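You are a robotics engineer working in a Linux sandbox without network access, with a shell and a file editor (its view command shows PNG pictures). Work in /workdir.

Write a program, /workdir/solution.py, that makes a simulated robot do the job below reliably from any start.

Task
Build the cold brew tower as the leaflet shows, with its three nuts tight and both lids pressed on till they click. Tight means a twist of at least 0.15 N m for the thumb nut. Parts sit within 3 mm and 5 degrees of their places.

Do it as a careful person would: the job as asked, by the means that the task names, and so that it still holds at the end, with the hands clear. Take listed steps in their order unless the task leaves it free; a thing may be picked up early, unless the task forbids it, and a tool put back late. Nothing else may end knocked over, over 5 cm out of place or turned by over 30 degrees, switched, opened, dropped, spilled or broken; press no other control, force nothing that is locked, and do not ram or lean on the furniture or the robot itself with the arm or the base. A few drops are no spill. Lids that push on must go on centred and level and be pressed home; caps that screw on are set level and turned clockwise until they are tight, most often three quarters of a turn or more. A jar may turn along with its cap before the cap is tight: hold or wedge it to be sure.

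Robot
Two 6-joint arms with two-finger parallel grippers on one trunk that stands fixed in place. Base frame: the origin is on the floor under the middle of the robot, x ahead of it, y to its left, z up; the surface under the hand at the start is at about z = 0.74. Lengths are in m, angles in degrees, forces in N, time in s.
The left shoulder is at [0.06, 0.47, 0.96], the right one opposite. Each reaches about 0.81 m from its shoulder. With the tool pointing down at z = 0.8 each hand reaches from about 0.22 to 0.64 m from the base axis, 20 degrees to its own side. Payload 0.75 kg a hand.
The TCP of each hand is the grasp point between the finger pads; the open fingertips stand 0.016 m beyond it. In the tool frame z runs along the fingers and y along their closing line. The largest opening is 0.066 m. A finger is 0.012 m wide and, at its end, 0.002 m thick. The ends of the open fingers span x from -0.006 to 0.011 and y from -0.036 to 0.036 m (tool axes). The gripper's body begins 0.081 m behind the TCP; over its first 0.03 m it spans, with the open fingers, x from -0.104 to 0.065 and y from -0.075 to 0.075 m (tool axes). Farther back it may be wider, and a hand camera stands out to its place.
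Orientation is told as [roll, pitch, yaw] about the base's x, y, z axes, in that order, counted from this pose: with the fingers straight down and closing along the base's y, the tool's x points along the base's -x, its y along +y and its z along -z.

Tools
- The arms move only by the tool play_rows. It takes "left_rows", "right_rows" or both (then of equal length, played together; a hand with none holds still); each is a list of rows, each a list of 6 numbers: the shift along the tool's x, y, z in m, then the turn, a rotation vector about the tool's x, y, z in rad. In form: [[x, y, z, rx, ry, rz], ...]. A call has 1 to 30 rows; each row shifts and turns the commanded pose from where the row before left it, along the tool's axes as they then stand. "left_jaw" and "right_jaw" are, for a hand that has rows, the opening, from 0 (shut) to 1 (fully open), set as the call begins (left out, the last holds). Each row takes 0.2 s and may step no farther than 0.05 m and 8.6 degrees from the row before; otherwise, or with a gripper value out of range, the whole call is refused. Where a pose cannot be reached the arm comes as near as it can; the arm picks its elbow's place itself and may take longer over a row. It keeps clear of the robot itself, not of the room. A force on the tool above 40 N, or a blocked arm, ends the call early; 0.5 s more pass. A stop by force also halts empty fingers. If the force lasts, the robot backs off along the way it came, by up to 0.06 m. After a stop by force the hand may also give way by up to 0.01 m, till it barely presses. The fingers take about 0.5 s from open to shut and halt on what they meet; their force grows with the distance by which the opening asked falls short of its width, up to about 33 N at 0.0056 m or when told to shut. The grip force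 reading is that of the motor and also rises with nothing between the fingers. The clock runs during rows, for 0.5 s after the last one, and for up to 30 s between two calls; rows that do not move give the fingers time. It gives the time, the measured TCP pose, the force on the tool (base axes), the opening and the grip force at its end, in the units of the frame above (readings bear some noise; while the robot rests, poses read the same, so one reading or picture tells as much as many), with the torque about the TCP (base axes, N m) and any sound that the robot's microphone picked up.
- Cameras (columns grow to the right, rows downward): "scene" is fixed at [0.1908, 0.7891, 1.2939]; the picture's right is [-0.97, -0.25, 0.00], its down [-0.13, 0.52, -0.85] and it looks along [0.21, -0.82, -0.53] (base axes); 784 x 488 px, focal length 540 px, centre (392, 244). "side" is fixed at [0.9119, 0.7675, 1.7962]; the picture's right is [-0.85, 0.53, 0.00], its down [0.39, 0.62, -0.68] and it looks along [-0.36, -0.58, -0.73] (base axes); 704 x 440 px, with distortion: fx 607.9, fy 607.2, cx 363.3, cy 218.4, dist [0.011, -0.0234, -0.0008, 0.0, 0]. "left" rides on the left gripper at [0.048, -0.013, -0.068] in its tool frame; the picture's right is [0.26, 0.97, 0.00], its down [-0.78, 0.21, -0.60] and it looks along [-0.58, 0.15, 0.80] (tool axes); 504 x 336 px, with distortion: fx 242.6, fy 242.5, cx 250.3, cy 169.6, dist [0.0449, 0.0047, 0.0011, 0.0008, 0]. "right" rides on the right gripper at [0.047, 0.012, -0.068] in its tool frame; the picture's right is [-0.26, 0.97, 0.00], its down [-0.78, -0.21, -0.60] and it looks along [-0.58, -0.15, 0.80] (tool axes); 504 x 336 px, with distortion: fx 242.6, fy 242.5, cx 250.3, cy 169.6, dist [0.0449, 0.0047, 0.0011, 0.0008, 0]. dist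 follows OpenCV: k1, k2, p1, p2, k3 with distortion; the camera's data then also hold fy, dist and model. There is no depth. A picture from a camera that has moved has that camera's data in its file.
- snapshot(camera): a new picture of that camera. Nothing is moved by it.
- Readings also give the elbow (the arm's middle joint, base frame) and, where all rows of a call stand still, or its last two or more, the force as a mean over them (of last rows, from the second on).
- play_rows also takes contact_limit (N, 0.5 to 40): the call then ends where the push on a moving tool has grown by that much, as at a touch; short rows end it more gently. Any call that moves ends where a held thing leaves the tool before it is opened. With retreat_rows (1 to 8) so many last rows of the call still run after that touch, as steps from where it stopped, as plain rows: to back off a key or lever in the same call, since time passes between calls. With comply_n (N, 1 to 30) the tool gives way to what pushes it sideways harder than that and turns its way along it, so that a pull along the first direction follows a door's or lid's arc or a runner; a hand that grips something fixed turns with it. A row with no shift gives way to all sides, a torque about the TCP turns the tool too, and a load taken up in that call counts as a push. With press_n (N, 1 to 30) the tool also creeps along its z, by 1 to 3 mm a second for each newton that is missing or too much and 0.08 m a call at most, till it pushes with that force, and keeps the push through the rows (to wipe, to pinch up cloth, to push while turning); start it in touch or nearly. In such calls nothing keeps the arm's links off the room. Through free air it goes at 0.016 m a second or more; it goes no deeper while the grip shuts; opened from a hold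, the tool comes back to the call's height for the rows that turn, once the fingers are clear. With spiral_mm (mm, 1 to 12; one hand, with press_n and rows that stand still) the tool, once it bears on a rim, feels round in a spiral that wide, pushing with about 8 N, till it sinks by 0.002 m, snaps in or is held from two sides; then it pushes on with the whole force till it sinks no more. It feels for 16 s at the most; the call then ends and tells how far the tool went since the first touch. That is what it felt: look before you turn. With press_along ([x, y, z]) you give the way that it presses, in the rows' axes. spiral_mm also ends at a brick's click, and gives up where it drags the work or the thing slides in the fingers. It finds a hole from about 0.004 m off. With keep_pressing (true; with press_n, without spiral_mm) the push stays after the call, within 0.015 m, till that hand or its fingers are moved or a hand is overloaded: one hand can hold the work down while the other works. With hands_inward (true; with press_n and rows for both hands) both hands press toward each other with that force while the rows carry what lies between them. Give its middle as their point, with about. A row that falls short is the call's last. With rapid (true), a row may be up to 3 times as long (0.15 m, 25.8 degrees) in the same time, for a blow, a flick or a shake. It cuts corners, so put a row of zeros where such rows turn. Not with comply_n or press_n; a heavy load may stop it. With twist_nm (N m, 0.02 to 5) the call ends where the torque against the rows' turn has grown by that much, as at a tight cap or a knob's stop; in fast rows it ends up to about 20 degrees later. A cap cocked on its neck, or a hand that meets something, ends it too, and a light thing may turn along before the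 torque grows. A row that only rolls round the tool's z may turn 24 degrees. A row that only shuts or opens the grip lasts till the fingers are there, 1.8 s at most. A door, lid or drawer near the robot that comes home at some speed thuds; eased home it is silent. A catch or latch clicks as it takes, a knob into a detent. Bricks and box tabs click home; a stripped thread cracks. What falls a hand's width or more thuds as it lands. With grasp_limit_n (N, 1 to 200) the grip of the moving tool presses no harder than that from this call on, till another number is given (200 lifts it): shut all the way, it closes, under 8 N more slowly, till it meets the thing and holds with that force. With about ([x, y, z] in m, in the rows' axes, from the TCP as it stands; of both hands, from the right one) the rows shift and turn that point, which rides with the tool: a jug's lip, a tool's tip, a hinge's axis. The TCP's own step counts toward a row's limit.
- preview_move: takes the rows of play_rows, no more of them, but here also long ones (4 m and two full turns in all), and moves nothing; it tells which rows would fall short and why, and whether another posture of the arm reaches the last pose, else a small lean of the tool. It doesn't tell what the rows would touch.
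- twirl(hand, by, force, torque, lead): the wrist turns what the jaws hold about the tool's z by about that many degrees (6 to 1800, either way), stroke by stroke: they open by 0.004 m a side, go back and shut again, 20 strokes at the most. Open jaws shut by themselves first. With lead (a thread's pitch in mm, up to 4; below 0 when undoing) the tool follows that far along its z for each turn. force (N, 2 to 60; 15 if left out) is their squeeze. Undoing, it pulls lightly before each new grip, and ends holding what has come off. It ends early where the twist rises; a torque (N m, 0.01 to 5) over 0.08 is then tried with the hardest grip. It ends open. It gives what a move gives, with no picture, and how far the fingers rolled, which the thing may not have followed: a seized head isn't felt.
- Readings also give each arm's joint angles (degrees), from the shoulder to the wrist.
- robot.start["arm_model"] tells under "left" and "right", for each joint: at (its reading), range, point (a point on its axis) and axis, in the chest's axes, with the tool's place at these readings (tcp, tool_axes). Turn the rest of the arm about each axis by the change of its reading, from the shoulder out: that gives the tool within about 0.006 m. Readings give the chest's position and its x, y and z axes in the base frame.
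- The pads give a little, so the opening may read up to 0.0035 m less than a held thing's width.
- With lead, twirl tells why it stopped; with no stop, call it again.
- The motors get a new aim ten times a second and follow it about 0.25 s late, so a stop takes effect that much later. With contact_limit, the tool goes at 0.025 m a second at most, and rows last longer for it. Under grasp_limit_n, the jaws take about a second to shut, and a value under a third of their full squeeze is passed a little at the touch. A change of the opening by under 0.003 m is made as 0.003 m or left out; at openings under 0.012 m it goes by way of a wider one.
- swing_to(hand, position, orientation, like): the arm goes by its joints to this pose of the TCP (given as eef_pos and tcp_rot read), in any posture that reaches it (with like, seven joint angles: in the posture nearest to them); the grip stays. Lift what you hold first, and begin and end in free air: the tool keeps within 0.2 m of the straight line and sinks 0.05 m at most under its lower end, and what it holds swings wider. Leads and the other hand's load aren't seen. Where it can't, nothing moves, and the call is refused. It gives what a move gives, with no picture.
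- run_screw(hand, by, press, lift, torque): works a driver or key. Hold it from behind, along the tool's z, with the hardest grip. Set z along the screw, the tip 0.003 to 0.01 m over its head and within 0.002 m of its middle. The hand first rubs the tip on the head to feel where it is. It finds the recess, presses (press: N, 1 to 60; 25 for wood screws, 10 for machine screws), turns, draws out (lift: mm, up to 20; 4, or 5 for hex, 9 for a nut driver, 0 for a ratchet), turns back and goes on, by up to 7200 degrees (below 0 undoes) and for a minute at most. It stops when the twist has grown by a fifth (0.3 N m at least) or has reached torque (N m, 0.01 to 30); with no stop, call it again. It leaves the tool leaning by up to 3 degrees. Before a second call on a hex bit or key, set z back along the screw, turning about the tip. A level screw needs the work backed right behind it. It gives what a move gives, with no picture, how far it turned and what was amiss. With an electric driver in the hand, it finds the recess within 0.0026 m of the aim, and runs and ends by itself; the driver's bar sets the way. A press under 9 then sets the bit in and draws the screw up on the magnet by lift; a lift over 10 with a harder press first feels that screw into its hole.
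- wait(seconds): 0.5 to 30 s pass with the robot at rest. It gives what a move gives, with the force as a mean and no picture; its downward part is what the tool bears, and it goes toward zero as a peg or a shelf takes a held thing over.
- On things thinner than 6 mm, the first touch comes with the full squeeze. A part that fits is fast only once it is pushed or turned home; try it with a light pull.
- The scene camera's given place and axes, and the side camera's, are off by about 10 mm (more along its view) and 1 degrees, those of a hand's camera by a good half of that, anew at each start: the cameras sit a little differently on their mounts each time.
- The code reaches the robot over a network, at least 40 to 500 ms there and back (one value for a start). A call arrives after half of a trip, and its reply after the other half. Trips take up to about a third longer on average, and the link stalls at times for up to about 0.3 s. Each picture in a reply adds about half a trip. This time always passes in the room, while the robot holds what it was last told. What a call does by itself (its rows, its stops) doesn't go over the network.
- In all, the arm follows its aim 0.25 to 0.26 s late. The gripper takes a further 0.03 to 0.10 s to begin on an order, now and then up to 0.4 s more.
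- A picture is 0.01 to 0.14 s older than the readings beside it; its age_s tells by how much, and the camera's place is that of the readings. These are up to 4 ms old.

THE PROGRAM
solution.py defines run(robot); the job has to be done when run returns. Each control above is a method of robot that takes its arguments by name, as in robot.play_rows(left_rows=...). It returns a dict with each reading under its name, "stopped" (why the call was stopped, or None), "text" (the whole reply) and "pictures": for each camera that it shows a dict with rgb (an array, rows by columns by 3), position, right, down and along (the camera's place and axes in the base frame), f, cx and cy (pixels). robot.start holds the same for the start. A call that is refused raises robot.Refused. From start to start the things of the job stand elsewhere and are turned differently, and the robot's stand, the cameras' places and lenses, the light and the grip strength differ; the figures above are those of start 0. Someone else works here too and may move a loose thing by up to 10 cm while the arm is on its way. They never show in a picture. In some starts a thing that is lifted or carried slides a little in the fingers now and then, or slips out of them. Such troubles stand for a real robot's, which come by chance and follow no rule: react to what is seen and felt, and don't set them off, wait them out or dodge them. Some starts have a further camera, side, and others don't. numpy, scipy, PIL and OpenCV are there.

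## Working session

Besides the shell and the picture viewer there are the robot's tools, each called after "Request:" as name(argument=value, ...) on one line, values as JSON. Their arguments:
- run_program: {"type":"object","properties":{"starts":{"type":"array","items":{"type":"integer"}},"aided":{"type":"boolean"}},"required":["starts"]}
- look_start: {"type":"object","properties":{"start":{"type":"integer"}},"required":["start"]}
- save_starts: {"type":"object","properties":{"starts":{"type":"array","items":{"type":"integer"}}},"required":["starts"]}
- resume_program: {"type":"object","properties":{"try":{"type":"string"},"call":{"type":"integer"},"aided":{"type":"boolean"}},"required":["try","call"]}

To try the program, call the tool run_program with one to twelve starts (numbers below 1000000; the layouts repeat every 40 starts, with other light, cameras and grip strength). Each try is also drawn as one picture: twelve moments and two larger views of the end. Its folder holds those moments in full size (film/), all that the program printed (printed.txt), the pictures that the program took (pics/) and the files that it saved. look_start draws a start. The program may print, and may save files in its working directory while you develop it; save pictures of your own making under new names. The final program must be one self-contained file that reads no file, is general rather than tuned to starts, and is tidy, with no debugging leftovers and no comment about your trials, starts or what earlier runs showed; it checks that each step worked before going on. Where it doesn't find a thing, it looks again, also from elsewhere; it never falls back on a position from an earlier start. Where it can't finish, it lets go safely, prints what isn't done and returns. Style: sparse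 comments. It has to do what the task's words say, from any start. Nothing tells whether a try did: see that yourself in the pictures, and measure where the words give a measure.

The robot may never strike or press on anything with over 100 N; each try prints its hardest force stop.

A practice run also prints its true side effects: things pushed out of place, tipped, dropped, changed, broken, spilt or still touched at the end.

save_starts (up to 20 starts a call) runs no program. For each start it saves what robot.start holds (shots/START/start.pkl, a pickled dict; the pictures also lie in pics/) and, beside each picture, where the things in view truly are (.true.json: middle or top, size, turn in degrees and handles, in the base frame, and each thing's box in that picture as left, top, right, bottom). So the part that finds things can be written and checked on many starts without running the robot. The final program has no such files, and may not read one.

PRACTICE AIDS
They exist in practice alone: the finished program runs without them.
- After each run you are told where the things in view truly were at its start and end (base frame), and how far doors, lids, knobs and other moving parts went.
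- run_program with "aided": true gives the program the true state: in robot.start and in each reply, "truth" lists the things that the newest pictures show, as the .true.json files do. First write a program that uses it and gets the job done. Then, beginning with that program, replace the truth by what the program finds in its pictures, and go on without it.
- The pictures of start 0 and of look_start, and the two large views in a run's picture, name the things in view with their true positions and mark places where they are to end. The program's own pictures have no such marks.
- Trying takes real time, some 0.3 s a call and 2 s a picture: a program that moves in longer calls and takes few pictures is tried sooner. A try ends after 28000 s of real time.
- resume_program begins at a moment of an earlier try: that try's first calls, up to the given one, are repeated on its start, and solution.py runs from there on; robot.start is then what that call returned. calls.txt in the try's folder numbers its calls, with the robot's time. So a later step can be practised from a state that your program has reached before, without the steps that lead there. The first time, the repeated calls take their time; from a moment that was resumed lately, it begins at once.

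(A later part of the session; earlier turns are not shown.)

```bash
cd /workdir; ls; ls runs | tail -20; wc -l src/*.py dev/*.py; cat dev/mk.sh; cat dev/full.py; cat dev/harness.py
```

```text
__pycache__
dev
pics
runs
shots
solution.py
src
start0
t_geo.py
t_list.py
014_start20
014_start26
014_start3
014_start31
014_start5
014_start7
015_start7
016_start7
017_start7
018_start7
019_start7
020_start1
021_start0
021_start10
021_start12
021_start2
021_start4
021_start6
021_start8
021_start9
   184 src/a_kin.py
   151 src/b_space.py
   189 src/c_arm.py
   282 src/d_view.py
    94 src/e_parts.py
   148 src/f_fit.py
   129 src/g_find.py
   159 src/h_bench.py
    74 src/i_grips.py
   270 src/j_hands.py
   515 src/k_tower.py
    19 dev/a1.py
    16 dev/a2.py
     9 dev/a3.py
    16 dev/a4.py
     9 dev/a5.py
     7 dev/a6.py
    11 dev/a7.py
    41 dev/base.py
    22 dev/c1.py
    49 dev/c2.py
     4 dev/c3.py
     9 dev/c4.py
    16 dev/c5.py
    32 dev/cal0.py
    12 dev/chk1.py
    15 dev/co.py
     9 dev/co2.py
    18 dev/co3.py
     5 dev/d0.py
    48 dev/d1.py
    32 dev/d2.py
    25 dev/d3.py
    19 dev/d4.py
    57 dev/design.py
    10 dev/dry.py
    35 dev/e1.py
   382 dev/e2.py
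    10 dev/ed.py
    39 dev/ex2.py
    49 dev/ex3.py
    41 dev/ex4.py
    32 dev/fake0.py
    33 dev/fake1.py
     6 dev/fake2.py
    17 dev/fr1.py
    33 dev/fr2.py
     1 dev/full.py
    44 dev/ga.py
    26 dev/gb.py
    11 dev/h1.py
    16 dev/h2.py
    23 dev/h3.py
    21 dev/h4.py
    13 dev/h5.py
     4 dev/h6.py
    70 dev/harness.py
    35 dev/kin.py
    30 dev/kv.py
    19 dev/lib.py
    13 dev/m1.py
    17 dev/mont.py
    28 dev/p1.py
    12 dev/p2.py
    15 dev/plot.py
    23 dev/pre.py
    12 dev/prep.py
    17 dev/rg.py
    21 dev/seq.py
    21 dev/sfm0.py
    28 dev/sfm1.py
    45 dev/sfm2.py
    52 dev/sfm3.py
    34 dev/sfm4.py
    27 dev/sfm5.py
    17 dev/t_cal.py
    18 dev/tr.py
     5 dev/v1.py
    13 dev/v2.py
     9 dev/v3.py
    25 dev/v4.py
    34 dev/v5.py
    16 dev/v6.py
    11 dev/v7.py
    52 dev/x1.py
    20 dev/x2.py
    25 dev/x3.py
    38 dev/x4.py
    12 dev/x5.py
    19 dev/x6.py
     4 dev/y1.py
    48 dev/y2.py
  4426 total
#!/bin/sh
cd /workdir; (cat src/*.py dev/harness.py; for f in "$@"; do cat dev/$f; done) > solution.py; python3 -m py_compile solution.py
run = harnessed(run)


# ================================================================ DEV HARNESS (not in the final program)
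import sys as _sys, types as _types, pickle as _pickle, time as _time, traceback as _tb, os as _os
np.set_printoptions(precision=2, suppress=True, linewidth=200)
_mod = _sys.modules.setdefault('sol', _types.ModuleType('sol'))
def _register():
    for _k, _v in list(globals().items()):
        if isinstance(_v, type) and _v.__module__ in (globals().get('__name__'), 'builtins', 'sol') and _k[0] != '_' and _v.__name__ == _k:
            try: _v.__module__ = 'sol'; setattr(_mod, _k, _v)
            except TypeError: pass
class Rec:
    def __init__(s, robot):
        s.r = robot; s.start = robot.start; s.Refused = getattr(robot, 'Refused', Exception); s.n = 0; s.log = []; s.t = robot.start.get('time', 0); s.truth = robot.start.get('truth')
    def __getattr__(s, name):
        if name.startswith('__'): raise AttributeError(name)
        f = getattr(s.r, name)
        def call(**kw):
            s.n += 1
            try: o = f(**kw)
            except Exception as e:
                say('REFUSED', name, repr(e)[:300]); raise
            s.t = o.get('time', s.t)
            if 'truth' in o: s.truth = o['truth']
            s.log.append((s.n, name, kw, {k: v for k, v in o.items() if k not in ('pictures', 'text')}))
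            odd = {k: v for k, v in o.items() if v is not None and name != 'snapshot' and k not in ('text', 'time', 'pictures', 'truth', 'taken', 'taken ', 'chest position', 'chest axes', 'stops so far', 'truth') and not k.startswith(('left_', 'right_')) and 'joints allow' not in k}
            if odd: say('ODD', name, str(odd)[:260])
            return o
        return call
    def __reduce__(s): return (type(None), ())
MAX_TROUBLE, MAX_REAL, T0 = 4, 8000, _time.time()
REC = None; LINES = []; KEEP = []
def say(*a):
    LINES.append(f"[{REC.n if REC else 0} {REC.t if REC else 0:.0f} {_time.time() - T0:.0f}] " + ' '.join(str(x) for x in a))
    if REC and a and a[0] == 'TROUBLE' and sum(' TROUBLE ' in l for l in LINES) > MAX_TROUBLE or REC and _time.time() - T0 > MAX_REAL and a[0] != 'real' and not str(a[0]).startswith('Traceback'): raise KeyboardInterrupt('dev cap')
    if not REC: print(LINES[-1])
    elif len(LINES) % 10 == 0: open('say.txt', 'w').write('\n'.join(LINES) + '\n')
def save(name, obj):
    _register(); _pickle.dump(obj, open(name + '.pkl', 'wb'))
def harnessed(fn):
    def run(robot):
        global REC
        REC = Rec(robot); t = _time.time()
        try: fn(REC)
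        except BaseException: say(_tb.format_exc()); print(_tb.format_exc()[-300:])
        finally:
            say('real', round(_time.time() - t), 'cpu', round(_time.process_time()))
            open('say.txt', 'w').write('\n'.join(LINES) + '\n'); save('calls', REC.log); save('keep', KEEP); print(LINES[-1])
    return run
def keep(tag, views, things, b):
    if not things or not views: return
    KEEP.append((len(LINES), tag, [(v.arm.hand, _png(v), v.pose, v.tools, v.widths) for v in views],
                 [(t.name, t.seat, t.holder and t.holder.hand, t.shape if t.name == 'tower' else None) for t in things],
                 [(t.name, t.seat, t.holder and t.holder.hand) for t in b.things if t not in things], REC and REC.truth))
def restore(robot, path, n=0):
    _register()
    b = _pickle.load(open(path, 'rb')); robot.n = getattr(b, 'call_no', n)
    for a in b.arms: a.robot = robot; a.__dict__.setdefault('way_out', None)
    for t in b.things: t.shape = SHAPES[t.name]
    return b
def checkpoint(b, name):
    b.call_no = REC.n; say('CHECKPOINT', name); save('cp_' + name, b)
    open('say.txt', 'w').write('\n'.join(LINES) + '\n')
def dump_stock(b, views, spots):
    for v in views: v.__dict__.pop('tones', None)
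    if b.built: save(f'stock{REC.n}', (b, views, spots, REC.truth))
def start_no(): return int(_os.getcwd().split('start')[-1])
def _png(v):
    if not hasattr(v, 'png'): v.png = cv2.imencode('.jpg', v.rgb, [cv2.IMWRITE_JPEG_QUALITY, 97, cv2.IMWRITE_JPEG_SAMPLING_FACTOR, cv2.IMWRITE_JPEG_SAMPLING_FACTOR_444])[1]
    return v.png
```

```bash
cd /workdir; cat src/k_tower.py
```

```text
# ---------------------------------------------------------------- the tower

Step = collections.namedtuple("Step", "name mate place entry")


def step(name, mate, height, entry, where=(0, 0, 0)):
    """A part's foot ends at a height in its mate's frame; they first meet when it is higher by entry. Both in mm."""
    return Step(name, mate, where + height * MM * UP, entry * MM)


LEAFLET = [step("coaster", "base", 16.3, 4), step("beaker", "coaster", 9.3, 3.7), step("brown lid", "beaker", 52, 8),
           *(step("sleeve", "base", 20, 215, post) for post in POSTS), step("shelf", "base", 115, 120),
           step("cup", "shelf", -12.3, 20.3), step("filter", "cup", 23, 41),
           *(step("sleeve", "base", 123, 112, post) for post in POSTS), step("shelf", "base", 218, 17),
           *(step("nut", "base", 231.5, 3.5, post) for post in POSTS),
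           step("tank", "shelf", -8, 16), step("pale lid", "tank", 64, 8), step("needle", "pale lid", -55, 71)]
IN_TOWER = np.array([MM, MM, MM, 0.5 * DEG, 0.5 * DEG, DEG])
PER_VIEW = np.repeat([1.5 * MM, 0.3 * DEG], 3)
FINGERTIP = np.array([8.5, 0, 16]) * MM
ROD_TIP = turned([(0, 3, 190, 235)], [(2.3, 235)])
NUT_TRAVEL, PITCH, TIGHT = 5.5 * MM, MM, 0.22


def touching(arm, tilt, tip):
    """The pose in the tool of a level face that the fingertips touch."""
    return seat_in(arm, Grip(0, 0, 0, 0, 0, 0), tilt, tip)


class Builder(Hands):
    """The leaflet's steps."""

    def mate(self, step):
        return [part for part in self.built if part.name == step.mate][-1]

    def target(self, step):
        return self.mate(step).pose @ frame(None, step.place)

    def refit_tower(self, views, scale=1):
        """Moves all that is built onto the views, and then each view onto it; tells whether they show it."""
        base = self.built[0]
        solid = [part.shape.at(carry(inverse(base.seat), part.place)) for part in self.built[1:] if not part.shape.glass]
        whole = Thing("tower", base.seat, sum(solid, base.shape))
        loose = [thing for thing in self.things if thing not in self.built and not thing.astray]
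        fit(whole, views, loose, np.array([2 * MM * scale] * 2 + [MM, 0.15 * DEG, 0.15 * DEG, 1.5 * DEG * scale]))
        seat, moves, found, sought = whole.seat, {}, 0, 0
        for view in views:
            share, count = fit(whole, [view], loose, PER_VIEW)
            found, sought = found + count, sought + count / max(share, 0.01)
            if share > 0.55:
                moves[view] = seat @ inverse(whole.seat)
            whole.seat = seat
        move = seat @ inverse(base.seat)
        say('tower', round(found / (sought + 1), 2), found, (whole.place - base.place) * 1000, np.degrees(to_rotvec(move[:3, :3])), round(np.degrees(lean(seat)), 2), [(v.arm.hand[0], round(norm(carry(m, base.place + 0.15 * UP) - base.place - 0.15 * UP) * 1000, 1)) for v, m in moves.items()]); keep('tower', views, [whole], self)  #D
        if found < 0.55 * sought + 5:
            return False
        for view, by in moves.items():
            view.move(by)
        for part in self.built:
            part.seat = move @ part.seat
        return True

    def confirm_tower(self, views):
        if not self.refit_tower(views):
            raise Trouble("the tower isn't where it was")

    def find_tower(self):
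        base = self.built[0]
        if len(self.built) == 1:
            return self.inspect(base)
        views = []
        for arm in self.arms:
            self.park(arm.partner)
            views += self.watch(arm, base, 1, (45, 60))
        if not any([self.refit_tower(views, scale) for scale in (6, 2, 1)]):
            raise Trouble("the tower isn't where it was")

    def ways_to_post(self, arm, grip, poses, post):
        """Marks and tool poses for holding a post while the base goes through some poses, the best first."""
        base, start, spaces, options = self.built[0], self.built[0].seat, [], []
        for base.seat in (poses[0], poses[-1]):
            spaces.append(self.space(arm, width=grip.opening, other=len(poses) == 1))
        base.seat = start
        for tilt, swing in itertools.product(grip.tilts, range(-60, 61, 10)):
            places = carry(poses, post[None])[:, 0]
            tools = frame(turn(2, bearing(places[0] - SHOULDER[arm.hand]) + swing * DEG), places) @ inverse(seat_in(arm, grip, tilt))
            path = trace(arm.hand, [tools[0] @ frame(None, -0.04 * UP), *tools])
            if path is not None:
                ends = (way_down(space, tool, 0.0).mark for space, tool in zip(spaces, tools[[0, -1]]))
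                options.append((min(comfort(path), *ends) - abs(swing) / 400, tools))
        return max(options, key=lambda option: option[0], default=(0, None))

    def hold_post(self, arm, grip, tool):
        base = self.built[0]
        tool = inverse(base.seat) @ tool
        arm.jaws(grip.opening)
        self.travel(arm, joints(arm.hand, base.seat @ tool @ frame(None, -0.04 * UP)))
        self.confirm_tower([arm.look()])
        arm.way_out = -0.05 * UP
        arm.line(base.seat @ tool, 0.05)
        arm.settle(base.seat @ tool, 1.2 * MM, 2)
        arm.jaws(0, grip.force)
        say('post', arm.hand, arm.width * 1000)  #D
        if abs(arm.width - grip.width) > 4 * MM:
            raise Trouble("the post wasn't caught")

    def leave_post(self, arm, grip):
        arm.jaws(grip.opening)
        self.back_out(arm)

    def stand(self):
        """Slides the base to where both arms reach over it, with a rod towards each shoulder."""
        base = self.built[0]
        for _ in range(5):
            self.inspect(base)
            spots = [spot for spot in self.free_spots(0.088, self.built)
                     if self.room_at(np.linspace(base.place, spot, 12)[2:], self.built).min() > 0.08] + [base.place]
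            spot = min(spots, key=lambda spot: np.abs(spot[:2] - [0.335, -0.02]).sum())
            yaw = wrap(bearing(base.seat[:, 0]), 120 * DEG)
            base.seat = frame(turn(2, yaw), base.place)
            say('stand', base.place * 1000, round(np.degrees(yaw), 1), 'to', spot * 1000)  #D
            if norm((spot - base.place)[:2]) < 0.012 and abs(yaw) < 8 * DEG:
                return
            self.slide(frame(None, [*spot[:2], base.place[2]]))
        raise Trouble("the base doesn't go where it is wanted")

    def slide(self, target):
        """Draws the base along by a rod in each hand, or with one hand if the other can't reach."""
        base, grip = self.built[0], grips(0, 58, 6, 26, 200, range(45, 76, 10))[0]
        poses = np.concatenate([[base.seat], blend(base.seat, target, 24)])
        plans = {arm: self.ways_to_post(arm, grip, poses, post) for arm, post in zip(self.arms, POSTS[1:])}
        say('slide', [round(p[0], 2) for p in plans.values()])  #D
        plans = {arm: tools for arm, (mark, tools) in plans.items() if mark > 0.25}
        if not plans:
            raise Trouble("the base is out of reach")
        for arm, tools in plans.items():
            self.hold_post(arm, grip, base.seat @ inverse(poses[0]) @ tools[0])
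        next(iter(plans)).send(*(arm.orders(trace(arm.hand, tools[1:], arm.q)) for arm, tools in plans.items()))
        base.seat = target
        for arm in plans:
            self.leave_post(arm, grip)

    def bring(self, arm, step):
        """Holds the load just over where it enters its mate; gives points round that entry."""
        load, watcher, way = arm.load, arm.partner, None
        for _ in range(3):
            way = self.way_in(arm, self.target(step))
            say('bring', round(way.mark, 2), None if way.path is None else np.degrees(way.path[[0, -1]]).round().tolist())  #D
            if way.mark < 0.08:
                break
            self.travel(arm, way.path[0])
            arm.ahead, view, planned = list(forward(arm.hand, way.path)), arm.look(), way.mark
            self.regard(arm, [view])
            zone = carry(self.target(step), np.vstack([circle(min(load.shape.radius, 0.055), 8) + (step.entry + z) * UP
                                                       for z in (-0.01, 0.02)]))
            if watcher.width < 0.06:
                watcher.jaws(FULLY_OPEN)
            if step.entry + 0.01 < self.rise_over(zone.mean(0) - step.entry * UP):
                views = self.views_from(watcher, self.viewpoints(watcher, zone, 1 + (planned < 0.9), (45, 60), (0.2, 0.26)))
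                self.confirm_tower([view, *views])
            way = self.way_in(arm, self.target(step), way.tool)
            if way.mark > max(0.05, min(0.5 * planned, 0.25)):
                arm.line(shifted(way.tool, (load.place[2] - self.target(step)[2, 3]) * UP))
                arm.line(shifted(way.tool, (step.entry + 0.012) * UP))
                return zone
        raise Trouble(f"no way to bring the {load.name} in")

    def fit_mate(self, step, views):
        mate, others = self.mate(step), self.things
        was = mate.place  #D
        if step.mate == "base" and step.name != "coaster":
            tips = [ROD_TIP.at(post) for post in POSTS if step.name == "shelf" or norm((post - step.place)[:2]) < MM]
            others, mate = set(others) - {mate}, Thing("rods", mate.seat, sum(tips[1:], tips[0]))
        share, count = fit(mate, views, others, np.array([MM, MM, 0.6 * MM, 0, 0, 0]))
        say('mate', round(share, 2), count, (mate.place - was) * 1000)  #D
        self.mate(step).seat = mate.seat

    def gauge(self, arm, step, postures):
        """Measures the load against its mate in the other arm's views, and shifts the tower to where this arm would meet it."""
        load, views, own = arm.load, self.views_from(arm.partner, postures), arm.look()
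        if not self.regard(arm, [own]) and not self.regard(arm, [own, *views]):
            raise Trouble(f"the {step.name} can't be made out in the hand")
        self.confirm_tower([own, *views])
        self.fit_mate(step, views or [own])
        seat, foot = load.seat, load.place
        share, count = fit(load, views, self.things, np.repeat([1.5 * MM, DEG], 3))
        keep('gauge', views + [own], [arm.load, self.mate(step)], self)  #D
        say('against', round(share, 2), count, (load.place - foot) * 1000, np.degrees(to_rotvec(load.seat[:3, :3] @ seat[:3, :3].T)))  #D
        if share < (0.25 if load.shape.glass else 0.4):
            load.seat = seat
        miss = foot - load.place if views else foot - carry(own.tools[arm.hand], seat[:3, 3])
        load.seat = frame(load.seat[:3, :3], seat[:3, 3])
        for part in self.built:
            part.seat = shifted(part.seat, miss)

    def astray_by(self, part, step):
        """How far a part is beside and above its place, and how much it leans."""
        off = inverse(self.target(step)) @ part.pose
        return norm(off[:2, 3]), off[2, 3], lean(off)

    def snapped(self):
        return any("snap" in arm.heard for arm in self.arms)

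    def insert(self, arm, step):
        """Feels the held part into its mate; whenever it stands on the rim, it is measured afresh and aimed a little aside."""
        load, watcher, zone = arm.load, arm.partner, None
        depth, inside = max(step.entry - 0.007, -1.5 * MM), max(step.entry - 4 * MM, step.entry / 2) + 0.02 * (step.entry == 0)
        for attempt in range(20):
            if zone is None or attempt % 4 == 0:
                zone = self.bring(arm, step) if zone is None else zone
                postures = self.viewpoints(watcher, zone, 2, (50, 65, 80), (0.15, 0.19, 0.24, 0.3), [load, self.mate(step)])
            self.gauge(arm, step, postures)
            way = self.way_in(arm, self.target(step), arm.pose)
            say('off', (load.place - self.target(step)[:3, 3]) * 1000, round(np.degrees(apart(arm.pose, way.tool)[1]), 1), round(way.mark, 2))  #D
            if way.mark < 0.02:
                self.get_clear(arm)
                zone = None
                continue
            tool = shifted(way.tool, np.clip(0.2 * (attempt - 2), 0, 1.2) * MM * heading(2.4 * attempt))
            if apart(arm.pose, tool)[1] > 2 * DEG:
                arm.line(shifted(tool, (step.entry + 0.008) * UP), 0.04)
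            arm.settle(shifted(tool, (step.entry + 0.004) * UP), 0.5 * MM, 6, load.seat[:3, 3])
            was = load.place - self.target(step)[:3, 3]  #D
            arm.line(shifted(tool, depth * UP), 0.025)
            say('probed', was * 1000, (load.place - self.target(step)[:3, 3] - step.entry * UP) * 1000, arm.force)  #D
            if self.astray_by(load, step)[1] < inside + 2 * MM:
                self.gauge(arm, step, sorted(postures, key=lambda q: np.abs(q - watcher.q).max())[:1 + (step.entry < 0.006)])
            beside, above, slant = self.astray_by(load, step)
            say('in?', np.array([beside * 1000, (above - step.entry) * 1000, np.degrees(slant)]))  #D
            if beside < 4 * MM and above < inside and slant < 3.5 * DEG or self.snapped():
                return
            arm.line(shifted(tool, (step.entry + 0.01) * UP), 0.04)
        raise Trouble(f"the {step.name} doesn't go in")

    def lower(self, arm, step):
        """Lowers the load in stages, and eases it where it sticks."""
        load = arm.load
        for _ in range(3):
            goal = aligned(arm.pose, load, self.target(step))
            for height in spaced(max(self.astray_by(load, step)[1], -MM), -1.5 * MM, 0.04)[1:]:
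                arm.line(shifted(goal, height * UP), 0.04)
                say('lower', round(height * 1000), (load.place - self.target(step)[:3, 3] - height * UP) * 1000, arm.force)  #D
                if self.astray_by(load, step)[1] > height + 7 * MM:
                    break
            if self.astray_by(load, step)[1] < 6 * MM or self.snapped():
                return
            arm.line(shifted(arm.pose, 3 * MM * UP), 0.025)
            self.gauge(arm, step, self.viewpoints(arm.partner, surface(load), 2, (50, 65, 80), (0.19, 0.24, 0.3), [load]))

    def sits(self, arm, part, step, play=3 * MM):
        """Looks whether a part that was let go is in its place."""
        slants, views = (20, 40, 55) if part.name == "filter" else (45, 60, 75), []
        part.astray = False
        for watcher, count in ((arm.partner, 1), (arm, 1), (arm, 2)):
            views += self.watch(watcher, part, count, slants)
            if watcher is arm:
                self.confirm_tower(views)
                part.seat = self.target(step)
                share, count = fit(part, views, self.things, IN_TOWER * [2, 2, 2, 4, 4, 1])
                beside, above, slant = self.astray_by(part, step)
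                off = inverse(self.target(step)) @ part.pose; say('CHECK', part.name, round(share, 2), count, off[:3, 3] * 1000, np.degrees(off[:2, 2])); keep('check', views, [part, self.mate(step)], self)  #D
                seen = share > (0.28 if part.shape.glass else 0.45)
                if seen and beside < (3.3 if step.name == "coaster" else 4.5) * MM and above < play and slant < 3 * DEG:
                    shift = (part.place - self.target(step)[:3, 3]) * [1, 1, 0]
                    part.seat = shifted(self.target(step), shift * min(1, 1.5 * MM / (beside + 1e-9)))
                    return True
        part.astray = not seen
        return False

    def placed(self, step):
        """The part of a step, if it already sits in its place."""
        for part in self.loose(step.name):
            if self.astray_by(part, step)[0] < 0.012 and (self.sits(self.nearest_arm(part.place), part, step) or self.snapped()):
                return part

    def add(self, step):
        part = self.placed(step)
        if not part:
            arm = self.fetch(step.name, self.target(step))
            part = arm.load
            self.insert(arm, step)
            self.lower(arm, step)
            self.let_go(arm, self.start_thread(arm, part) if step.name == "nut" else ())
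            if not self.sits(arm, part, step):
                raise Trouble(f"the {part.name} isn't in its place")
        self.built.append(part)

    def pushes(self, step):
        """The ways to push the coaster home between two rods: mark, arm, direction from the base, first and last pose."""
        base = self.built[0]
        for arm, tilt, gap in itertools.product(self.arms, np.radians([45, 52]), np.radians([60, 180, 300])):
            seat = touching(arm, tilt, np.array([-2, 0, 16]) * MM) @ frame(None, [0.025, 0, -0.014])
            end = frame(turn(2, gap + np.pi), step.place) @ inverse(seat)
            start, space = shifted(end, 0.063 * heading(gap)), self.space(arm, self.loose("coaster"), width=0.016, other=False)
            mark = min(way_down(space, base.pose @ end, 0).mark, way_down(space, base.pose @ start, 0.07).mark)
            yield mark, arm, heading(gap), start, end

    def push(self, arm, start, end):
        base = self.built[0]
        self.park(arm.partner)
        arm.jaws(0.016)
        self.travel(arm, joints(arm.hand, shifted(base.pose @ start, 0.05 * UP)))
        self.confirm_tower([arm.look()])
        arm.line(base.pose @ start)
        arm.settle(base.pose @ start, 0.8 * MM, 3)
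        arm.way_out = (inverse(end) @ start)[:3, 3]
        arm.line(base.pose @ end, 0.025)
        self.back_out(arm)
        arm.line(shifted(arm.pose, 0.05 * UP))

    def lay_coaster(self, step):
        """The open hand doesn't pass between the rods, so the coaster is set on the plate and pushed into its recess."""
        self.stand()
        coaster = next((part for part in self.loose("coaster") if not part.astray and self.astray_by(part, step)[0] < 0.065), None)
        if not coaster:
            side = max(self.pushes(step), key=lambda push: push[0] + 0.3 * (push[1] is self.right))[2]
            beside = Step("coaster", "base", 0.048 * side + 0.02 * UP, 0)
            arm = self.fetch("coaster", self.target(beside))
            coaster = arm.load
            self.insert(arm, beside)
            self.let_go(arm)
        for _ in range(3):
            off = carry(inverse(self.target(step)), coaster.place)
            _, arm, _, start, end = max(self.pushes(step), key=lambda push: (
                push[0] > 0.25, round(push[2] @ off, 6), push[0] + 0.3 * (push[1] is self.right)))
            self.push(arm, start, end)
            coaster.seat = self.target(step)
            if self.sits(arm, coaster, step):
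                return self.built.append(coaster)
            if coaster.astray:
                break
        raise Trouble("the coaster isn't in its place")

    def press(self, step):
        """Presses a lid home with the fingertips, harder and harder till it snaps."""
        lid, ways = self.built[-1], []
        top = lid.pose @ frame(None, lid.shape.height * UP)
        for arm, tilt in itertools.product(self.arms, np.radians([0, 9, 11, 13, 20, 30, 45, 60])):
            space = self.space(arm, [lid], width=0.022, other=False)
            way = best_way(space, top, touching(arm, tilt, FINGERTIP), self.rise_over(top[:3, 3]))
            ways.append((min(way.mark, 0.5) + 0.5 * np.cos(tilt) + 0.05 * way.mark, way, arm))
        _, way, arm = max(ways, key=lambda entry: entry[0])
        say('press', arm.hand, round(way.mark, 2), round(np.degrees(np.arccos(-way.tool[2, 2]))))  #D
        self.park(arm.partner)
        arm.jaws(0.022)
        self.travel(arm, way.path[0])
        arm.line(shifted(way.tool, 0.008 * UP))
        arm.settle(shifted(way.tool, 0.005 * UP), 0.8 * MM, 4)
        for force in range(3, 37, 3):
            arm.bear(shifted(way.tool, -MM * UP), FINGERTIP + arm.fingers, force)
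            say('force', force, (carry(arm.pose, FINGERTIP) - carry(way.tool, FINGERTIP)) * 1000, arm.force, arm.heard)  #D
            if self.snapped() or norm(arm.force) > 34:
                break
        arm.line(shifted(way.tool, 0.01 * UP), 0.03)
        self.get_clear(arm)

    def close(self, step):
        self.add(step)
        try:
            if not self.snapped():
                self.press(step)
        finally:
            lid = self.built.pop()
        if not self.snapped():
            raise Trouble(f"the {lid.name} doesn't snap on")
        self.built.append(lid)

    def swing_round(self, arm, tool, axis, way, space, most):
        """The joints' path as far as the tool can go round an upright axis, one way or the other."""
        path, back = [joints(arm.hand, tool, arm.q if arm.load else None)], shifted(tool, -axis)
        while path[0] is not None and 5 * len(path) <= most:
            q = joints(arm.hand, shifted(frame(turn(2, way * 5 * DEG * len(path))) @ back, axis), path[-1])
            if q is None or comfort(q[None]) < 0.4 or len(path) % 3 == 0 and space.clearance(q) < 0.008:
                break
            path.append(q)
        return path

    def start_thread(self, arm, nut):
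        """Turns a nut that was just set on; gives the way back."""
        space = self.space(arm, self.built, load=False)
        tool = shifted(aligned(arm.pose, nut, frame(None, nut.place)), -1.5 * MM * UP)
        path = self.swing_round(arm, tool, nut.place, -1, space, 120)
        say('start thread', 5 * len(path) - 5)  #D
        arm.follow(path, 0.12)
        return path[::-1]

    def stroke_for(self, nut):
        """The arm that can turn a nut farthest, and its tool's poses through a stroke, as seen from the nut."""
        options = []
        for arm, tilt in itertools.product(self.arms, np.radians([0, 4, 8, 12, 16, 22, 30, 40])):
            tool = frame(turn(2, bearing(nut.place - SHOULDER[arm.hand]))) @ inverse(seat_in(arm, GRIPS["nut"][0], tilt))
            space = self.space(arm, self.built, width=0.04, other=False)
            back, on = (5 * len(self.swing_round(arm, shifted(tool, nut.place), nut.place, way, space, 105)) - 10 for way in (1, -1))
            angles = np.radians(np.arange(back, -on - 1, -5))
            options.append((back + on - 3 * tilt / DEG if min(back, on) >= 0 else -999, arm,
                            frame(turn(2, angles), np.outer(angles - back * DEG, UP) * PITCH / (2 * np.pi)) @ tool))
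        mark, arm, stroke = max(options, key=lambda option: option[0])
        if len(stroke) < 8:
            raise Trouble("no way to turn the nut")
        return arm, stroke

    def twist(self, arm, nut, stroke):
        """One stroke with the hardest grip; tells whether it was ended by the nut's resistance."""
        arm.settle(shifted(stroke[0], nut.place), 0.8 * MM, 2, PAD)
        arm.jaws(0)
        if abs(arm.width - GRIPS["nut"][0].width) > 4 * MM:
            raise Trouble("the nut wasn't caught")
        stopped = False
        try:
            arm.follow(trace(arm.hand, shifted(stroke, nut.place - 0.5 * MM * UP), arm.q), 0.2, rest=0, twist_nm=TIGHT)
        except Halted as halt:
            stopped = "torque" in str(halt) or "twist" in str(halt)
            if "force" in str(halt) and not stopped:
                raise
        say('turn', round(np.degrees(apart(arm.pose, stroke[0])[1])), 'of', 5 * len(stroke) - 5, stopped, 'h', round((nut.place[2] - self.built[0].place[2]) * 1000, 1), 'tz', round(-arm.torque @ arm.pose[:3, 2], 3), round(arm.width * 1000, 1), arm.force, arm.heard)  #D
        arm.jaws(0.04)
        return stopped

    def screw(self, step):
        """Turns a nut down in strokes, while the other hand holds a post, till it resists twice running."""
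        nut, base, grip = self.built[-1], self.built[0], grips(0, 70, 18, 36, 15, range(55, 81, 5))[0]
        arm, stroke = self.stroke_for(nut)
        helper, middle, stops = arm.partner, len(stroke) // 2, 0

        def swing_to(index):
            here = np.argmin([apart(arm.pose, pose)[1] for pose in stroke])
            arm.follow(trace(arm.hand, shifted(stroke[spaced(here, index, 1).round().astype(int)], nut.place), arm.q), 0.2)

        self.park(arm)
        posts = [post for post in POSTS if norm((post - step.place)[:2]) > 0.01]
        mark, tools = max((self.ways_to_post(helper, grip, base.seat[None], post) for post in posts), key=lambda way: way[0])
        say('screw', arm.hand, round(np.degrees(np.arccos(-stroke[0][2, 2]))), 5 * len(stroke), 'hold', round(mark, 2))  #D
        if mark < 0.1:
            raise Trouble("no way to hold the tower")
        self.hold_post(helper, grip, tools[0])
        arm.jaws(0.04)
        self.travel(arm, joints(arm.hand, shifted(stroke[middle], nut.place + 0.03 * UP)))
        self.confirm_tower([arm.look()])
        arm.line(shifted(stroke[middle], nut.place), 0.04)
        for _ in range(2 + 9 * 72 // len(stroke)):
            swing_to(0)
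            share, count = fit(nut, [arm.look()], self.things, np.array([1.5 * MM, 1.5 * MM, 1.5 * MM, 0, 0, 0]))
            if share < 0.4:
                raise Trouble("the nut can't be made out")
            stops = (stops + 1) * self.twist(arm, nut, stroke)
            if stops == 2:
                break
        swing_to(middle)
        self.get_clear(arm)
        self.leave_post(helper, grip)
        if not self.sits(arm, nut, step._replace(place=step.place - NUT_TRAVEL * UP), 2 * MM) or stops < 2:
            raise Trouble("the nut doesn't get tight")

    def recover(self):
        """Frees and empties the hands."""
        self.unseen = []
        for arm in self.arms:
            if not arm.load and arm.width < 0.03:
                arm.jaws(arm.width + 0.016)
            self.get_clear(arm)
        for arm in self.arms:
            if not arm.load:
                self.park(arm)
        for arm in self.arms:
            if arm.load:
                self.regard(arm, [arm.look()])
                self.set_down(arm, self.places_for(arm.load))

    def persist(self, action, *arguments):
        """Does something, and after a mishap sets things right and does it again."""
        for attempt in range(7):
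            try:
                if attempt:
                    self.recover()
                    if self.built:
                        self.find_tower()
                return action(*arguments)
            except Exception as error:
                say('TROUBLE', repr(error) if isinstance(error, Trouble) else _tb.format_exc())  #D
                trouble = error
        raise Trouble(trouble)

    def carry_out(self, step):
        for arm in self.arms:
            arm.heard = ""
        self.persist({"coaster": self.lay_coaster, "brown lid": self.close, "pale lid": self.close}.get(step.name, self.add), step)
        if step.name == "nut":
            self.persist(self.screw, step)

    def finish(self):
        for _ in range(3):
            try:
                self.recover()
                for arm in self.arms:
                    self.park(arm)
                return
            except Exception as error:
                print(f"While clearing the hands: {error}")


def run(robot):
    builder, steps = Builder(robot), list(LEAFLET)
    try:
        builder.wake()
        builder.persist(builder.calibrate)
        builder.persist(builder.prepare)
        while steps:
            checkpoint(builder, str(len(LEAFLET) - len(steps))); say('=====', steps[0].name)  #D
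            builder.carry_out(steps[0])
            steps.pop(0)
        print("The tower is built.")
    except Exception as error:
        print(f"Stopped: {error}. Not done: {', '.join(step.name for step in steps)}.")
    builder.finish()
```

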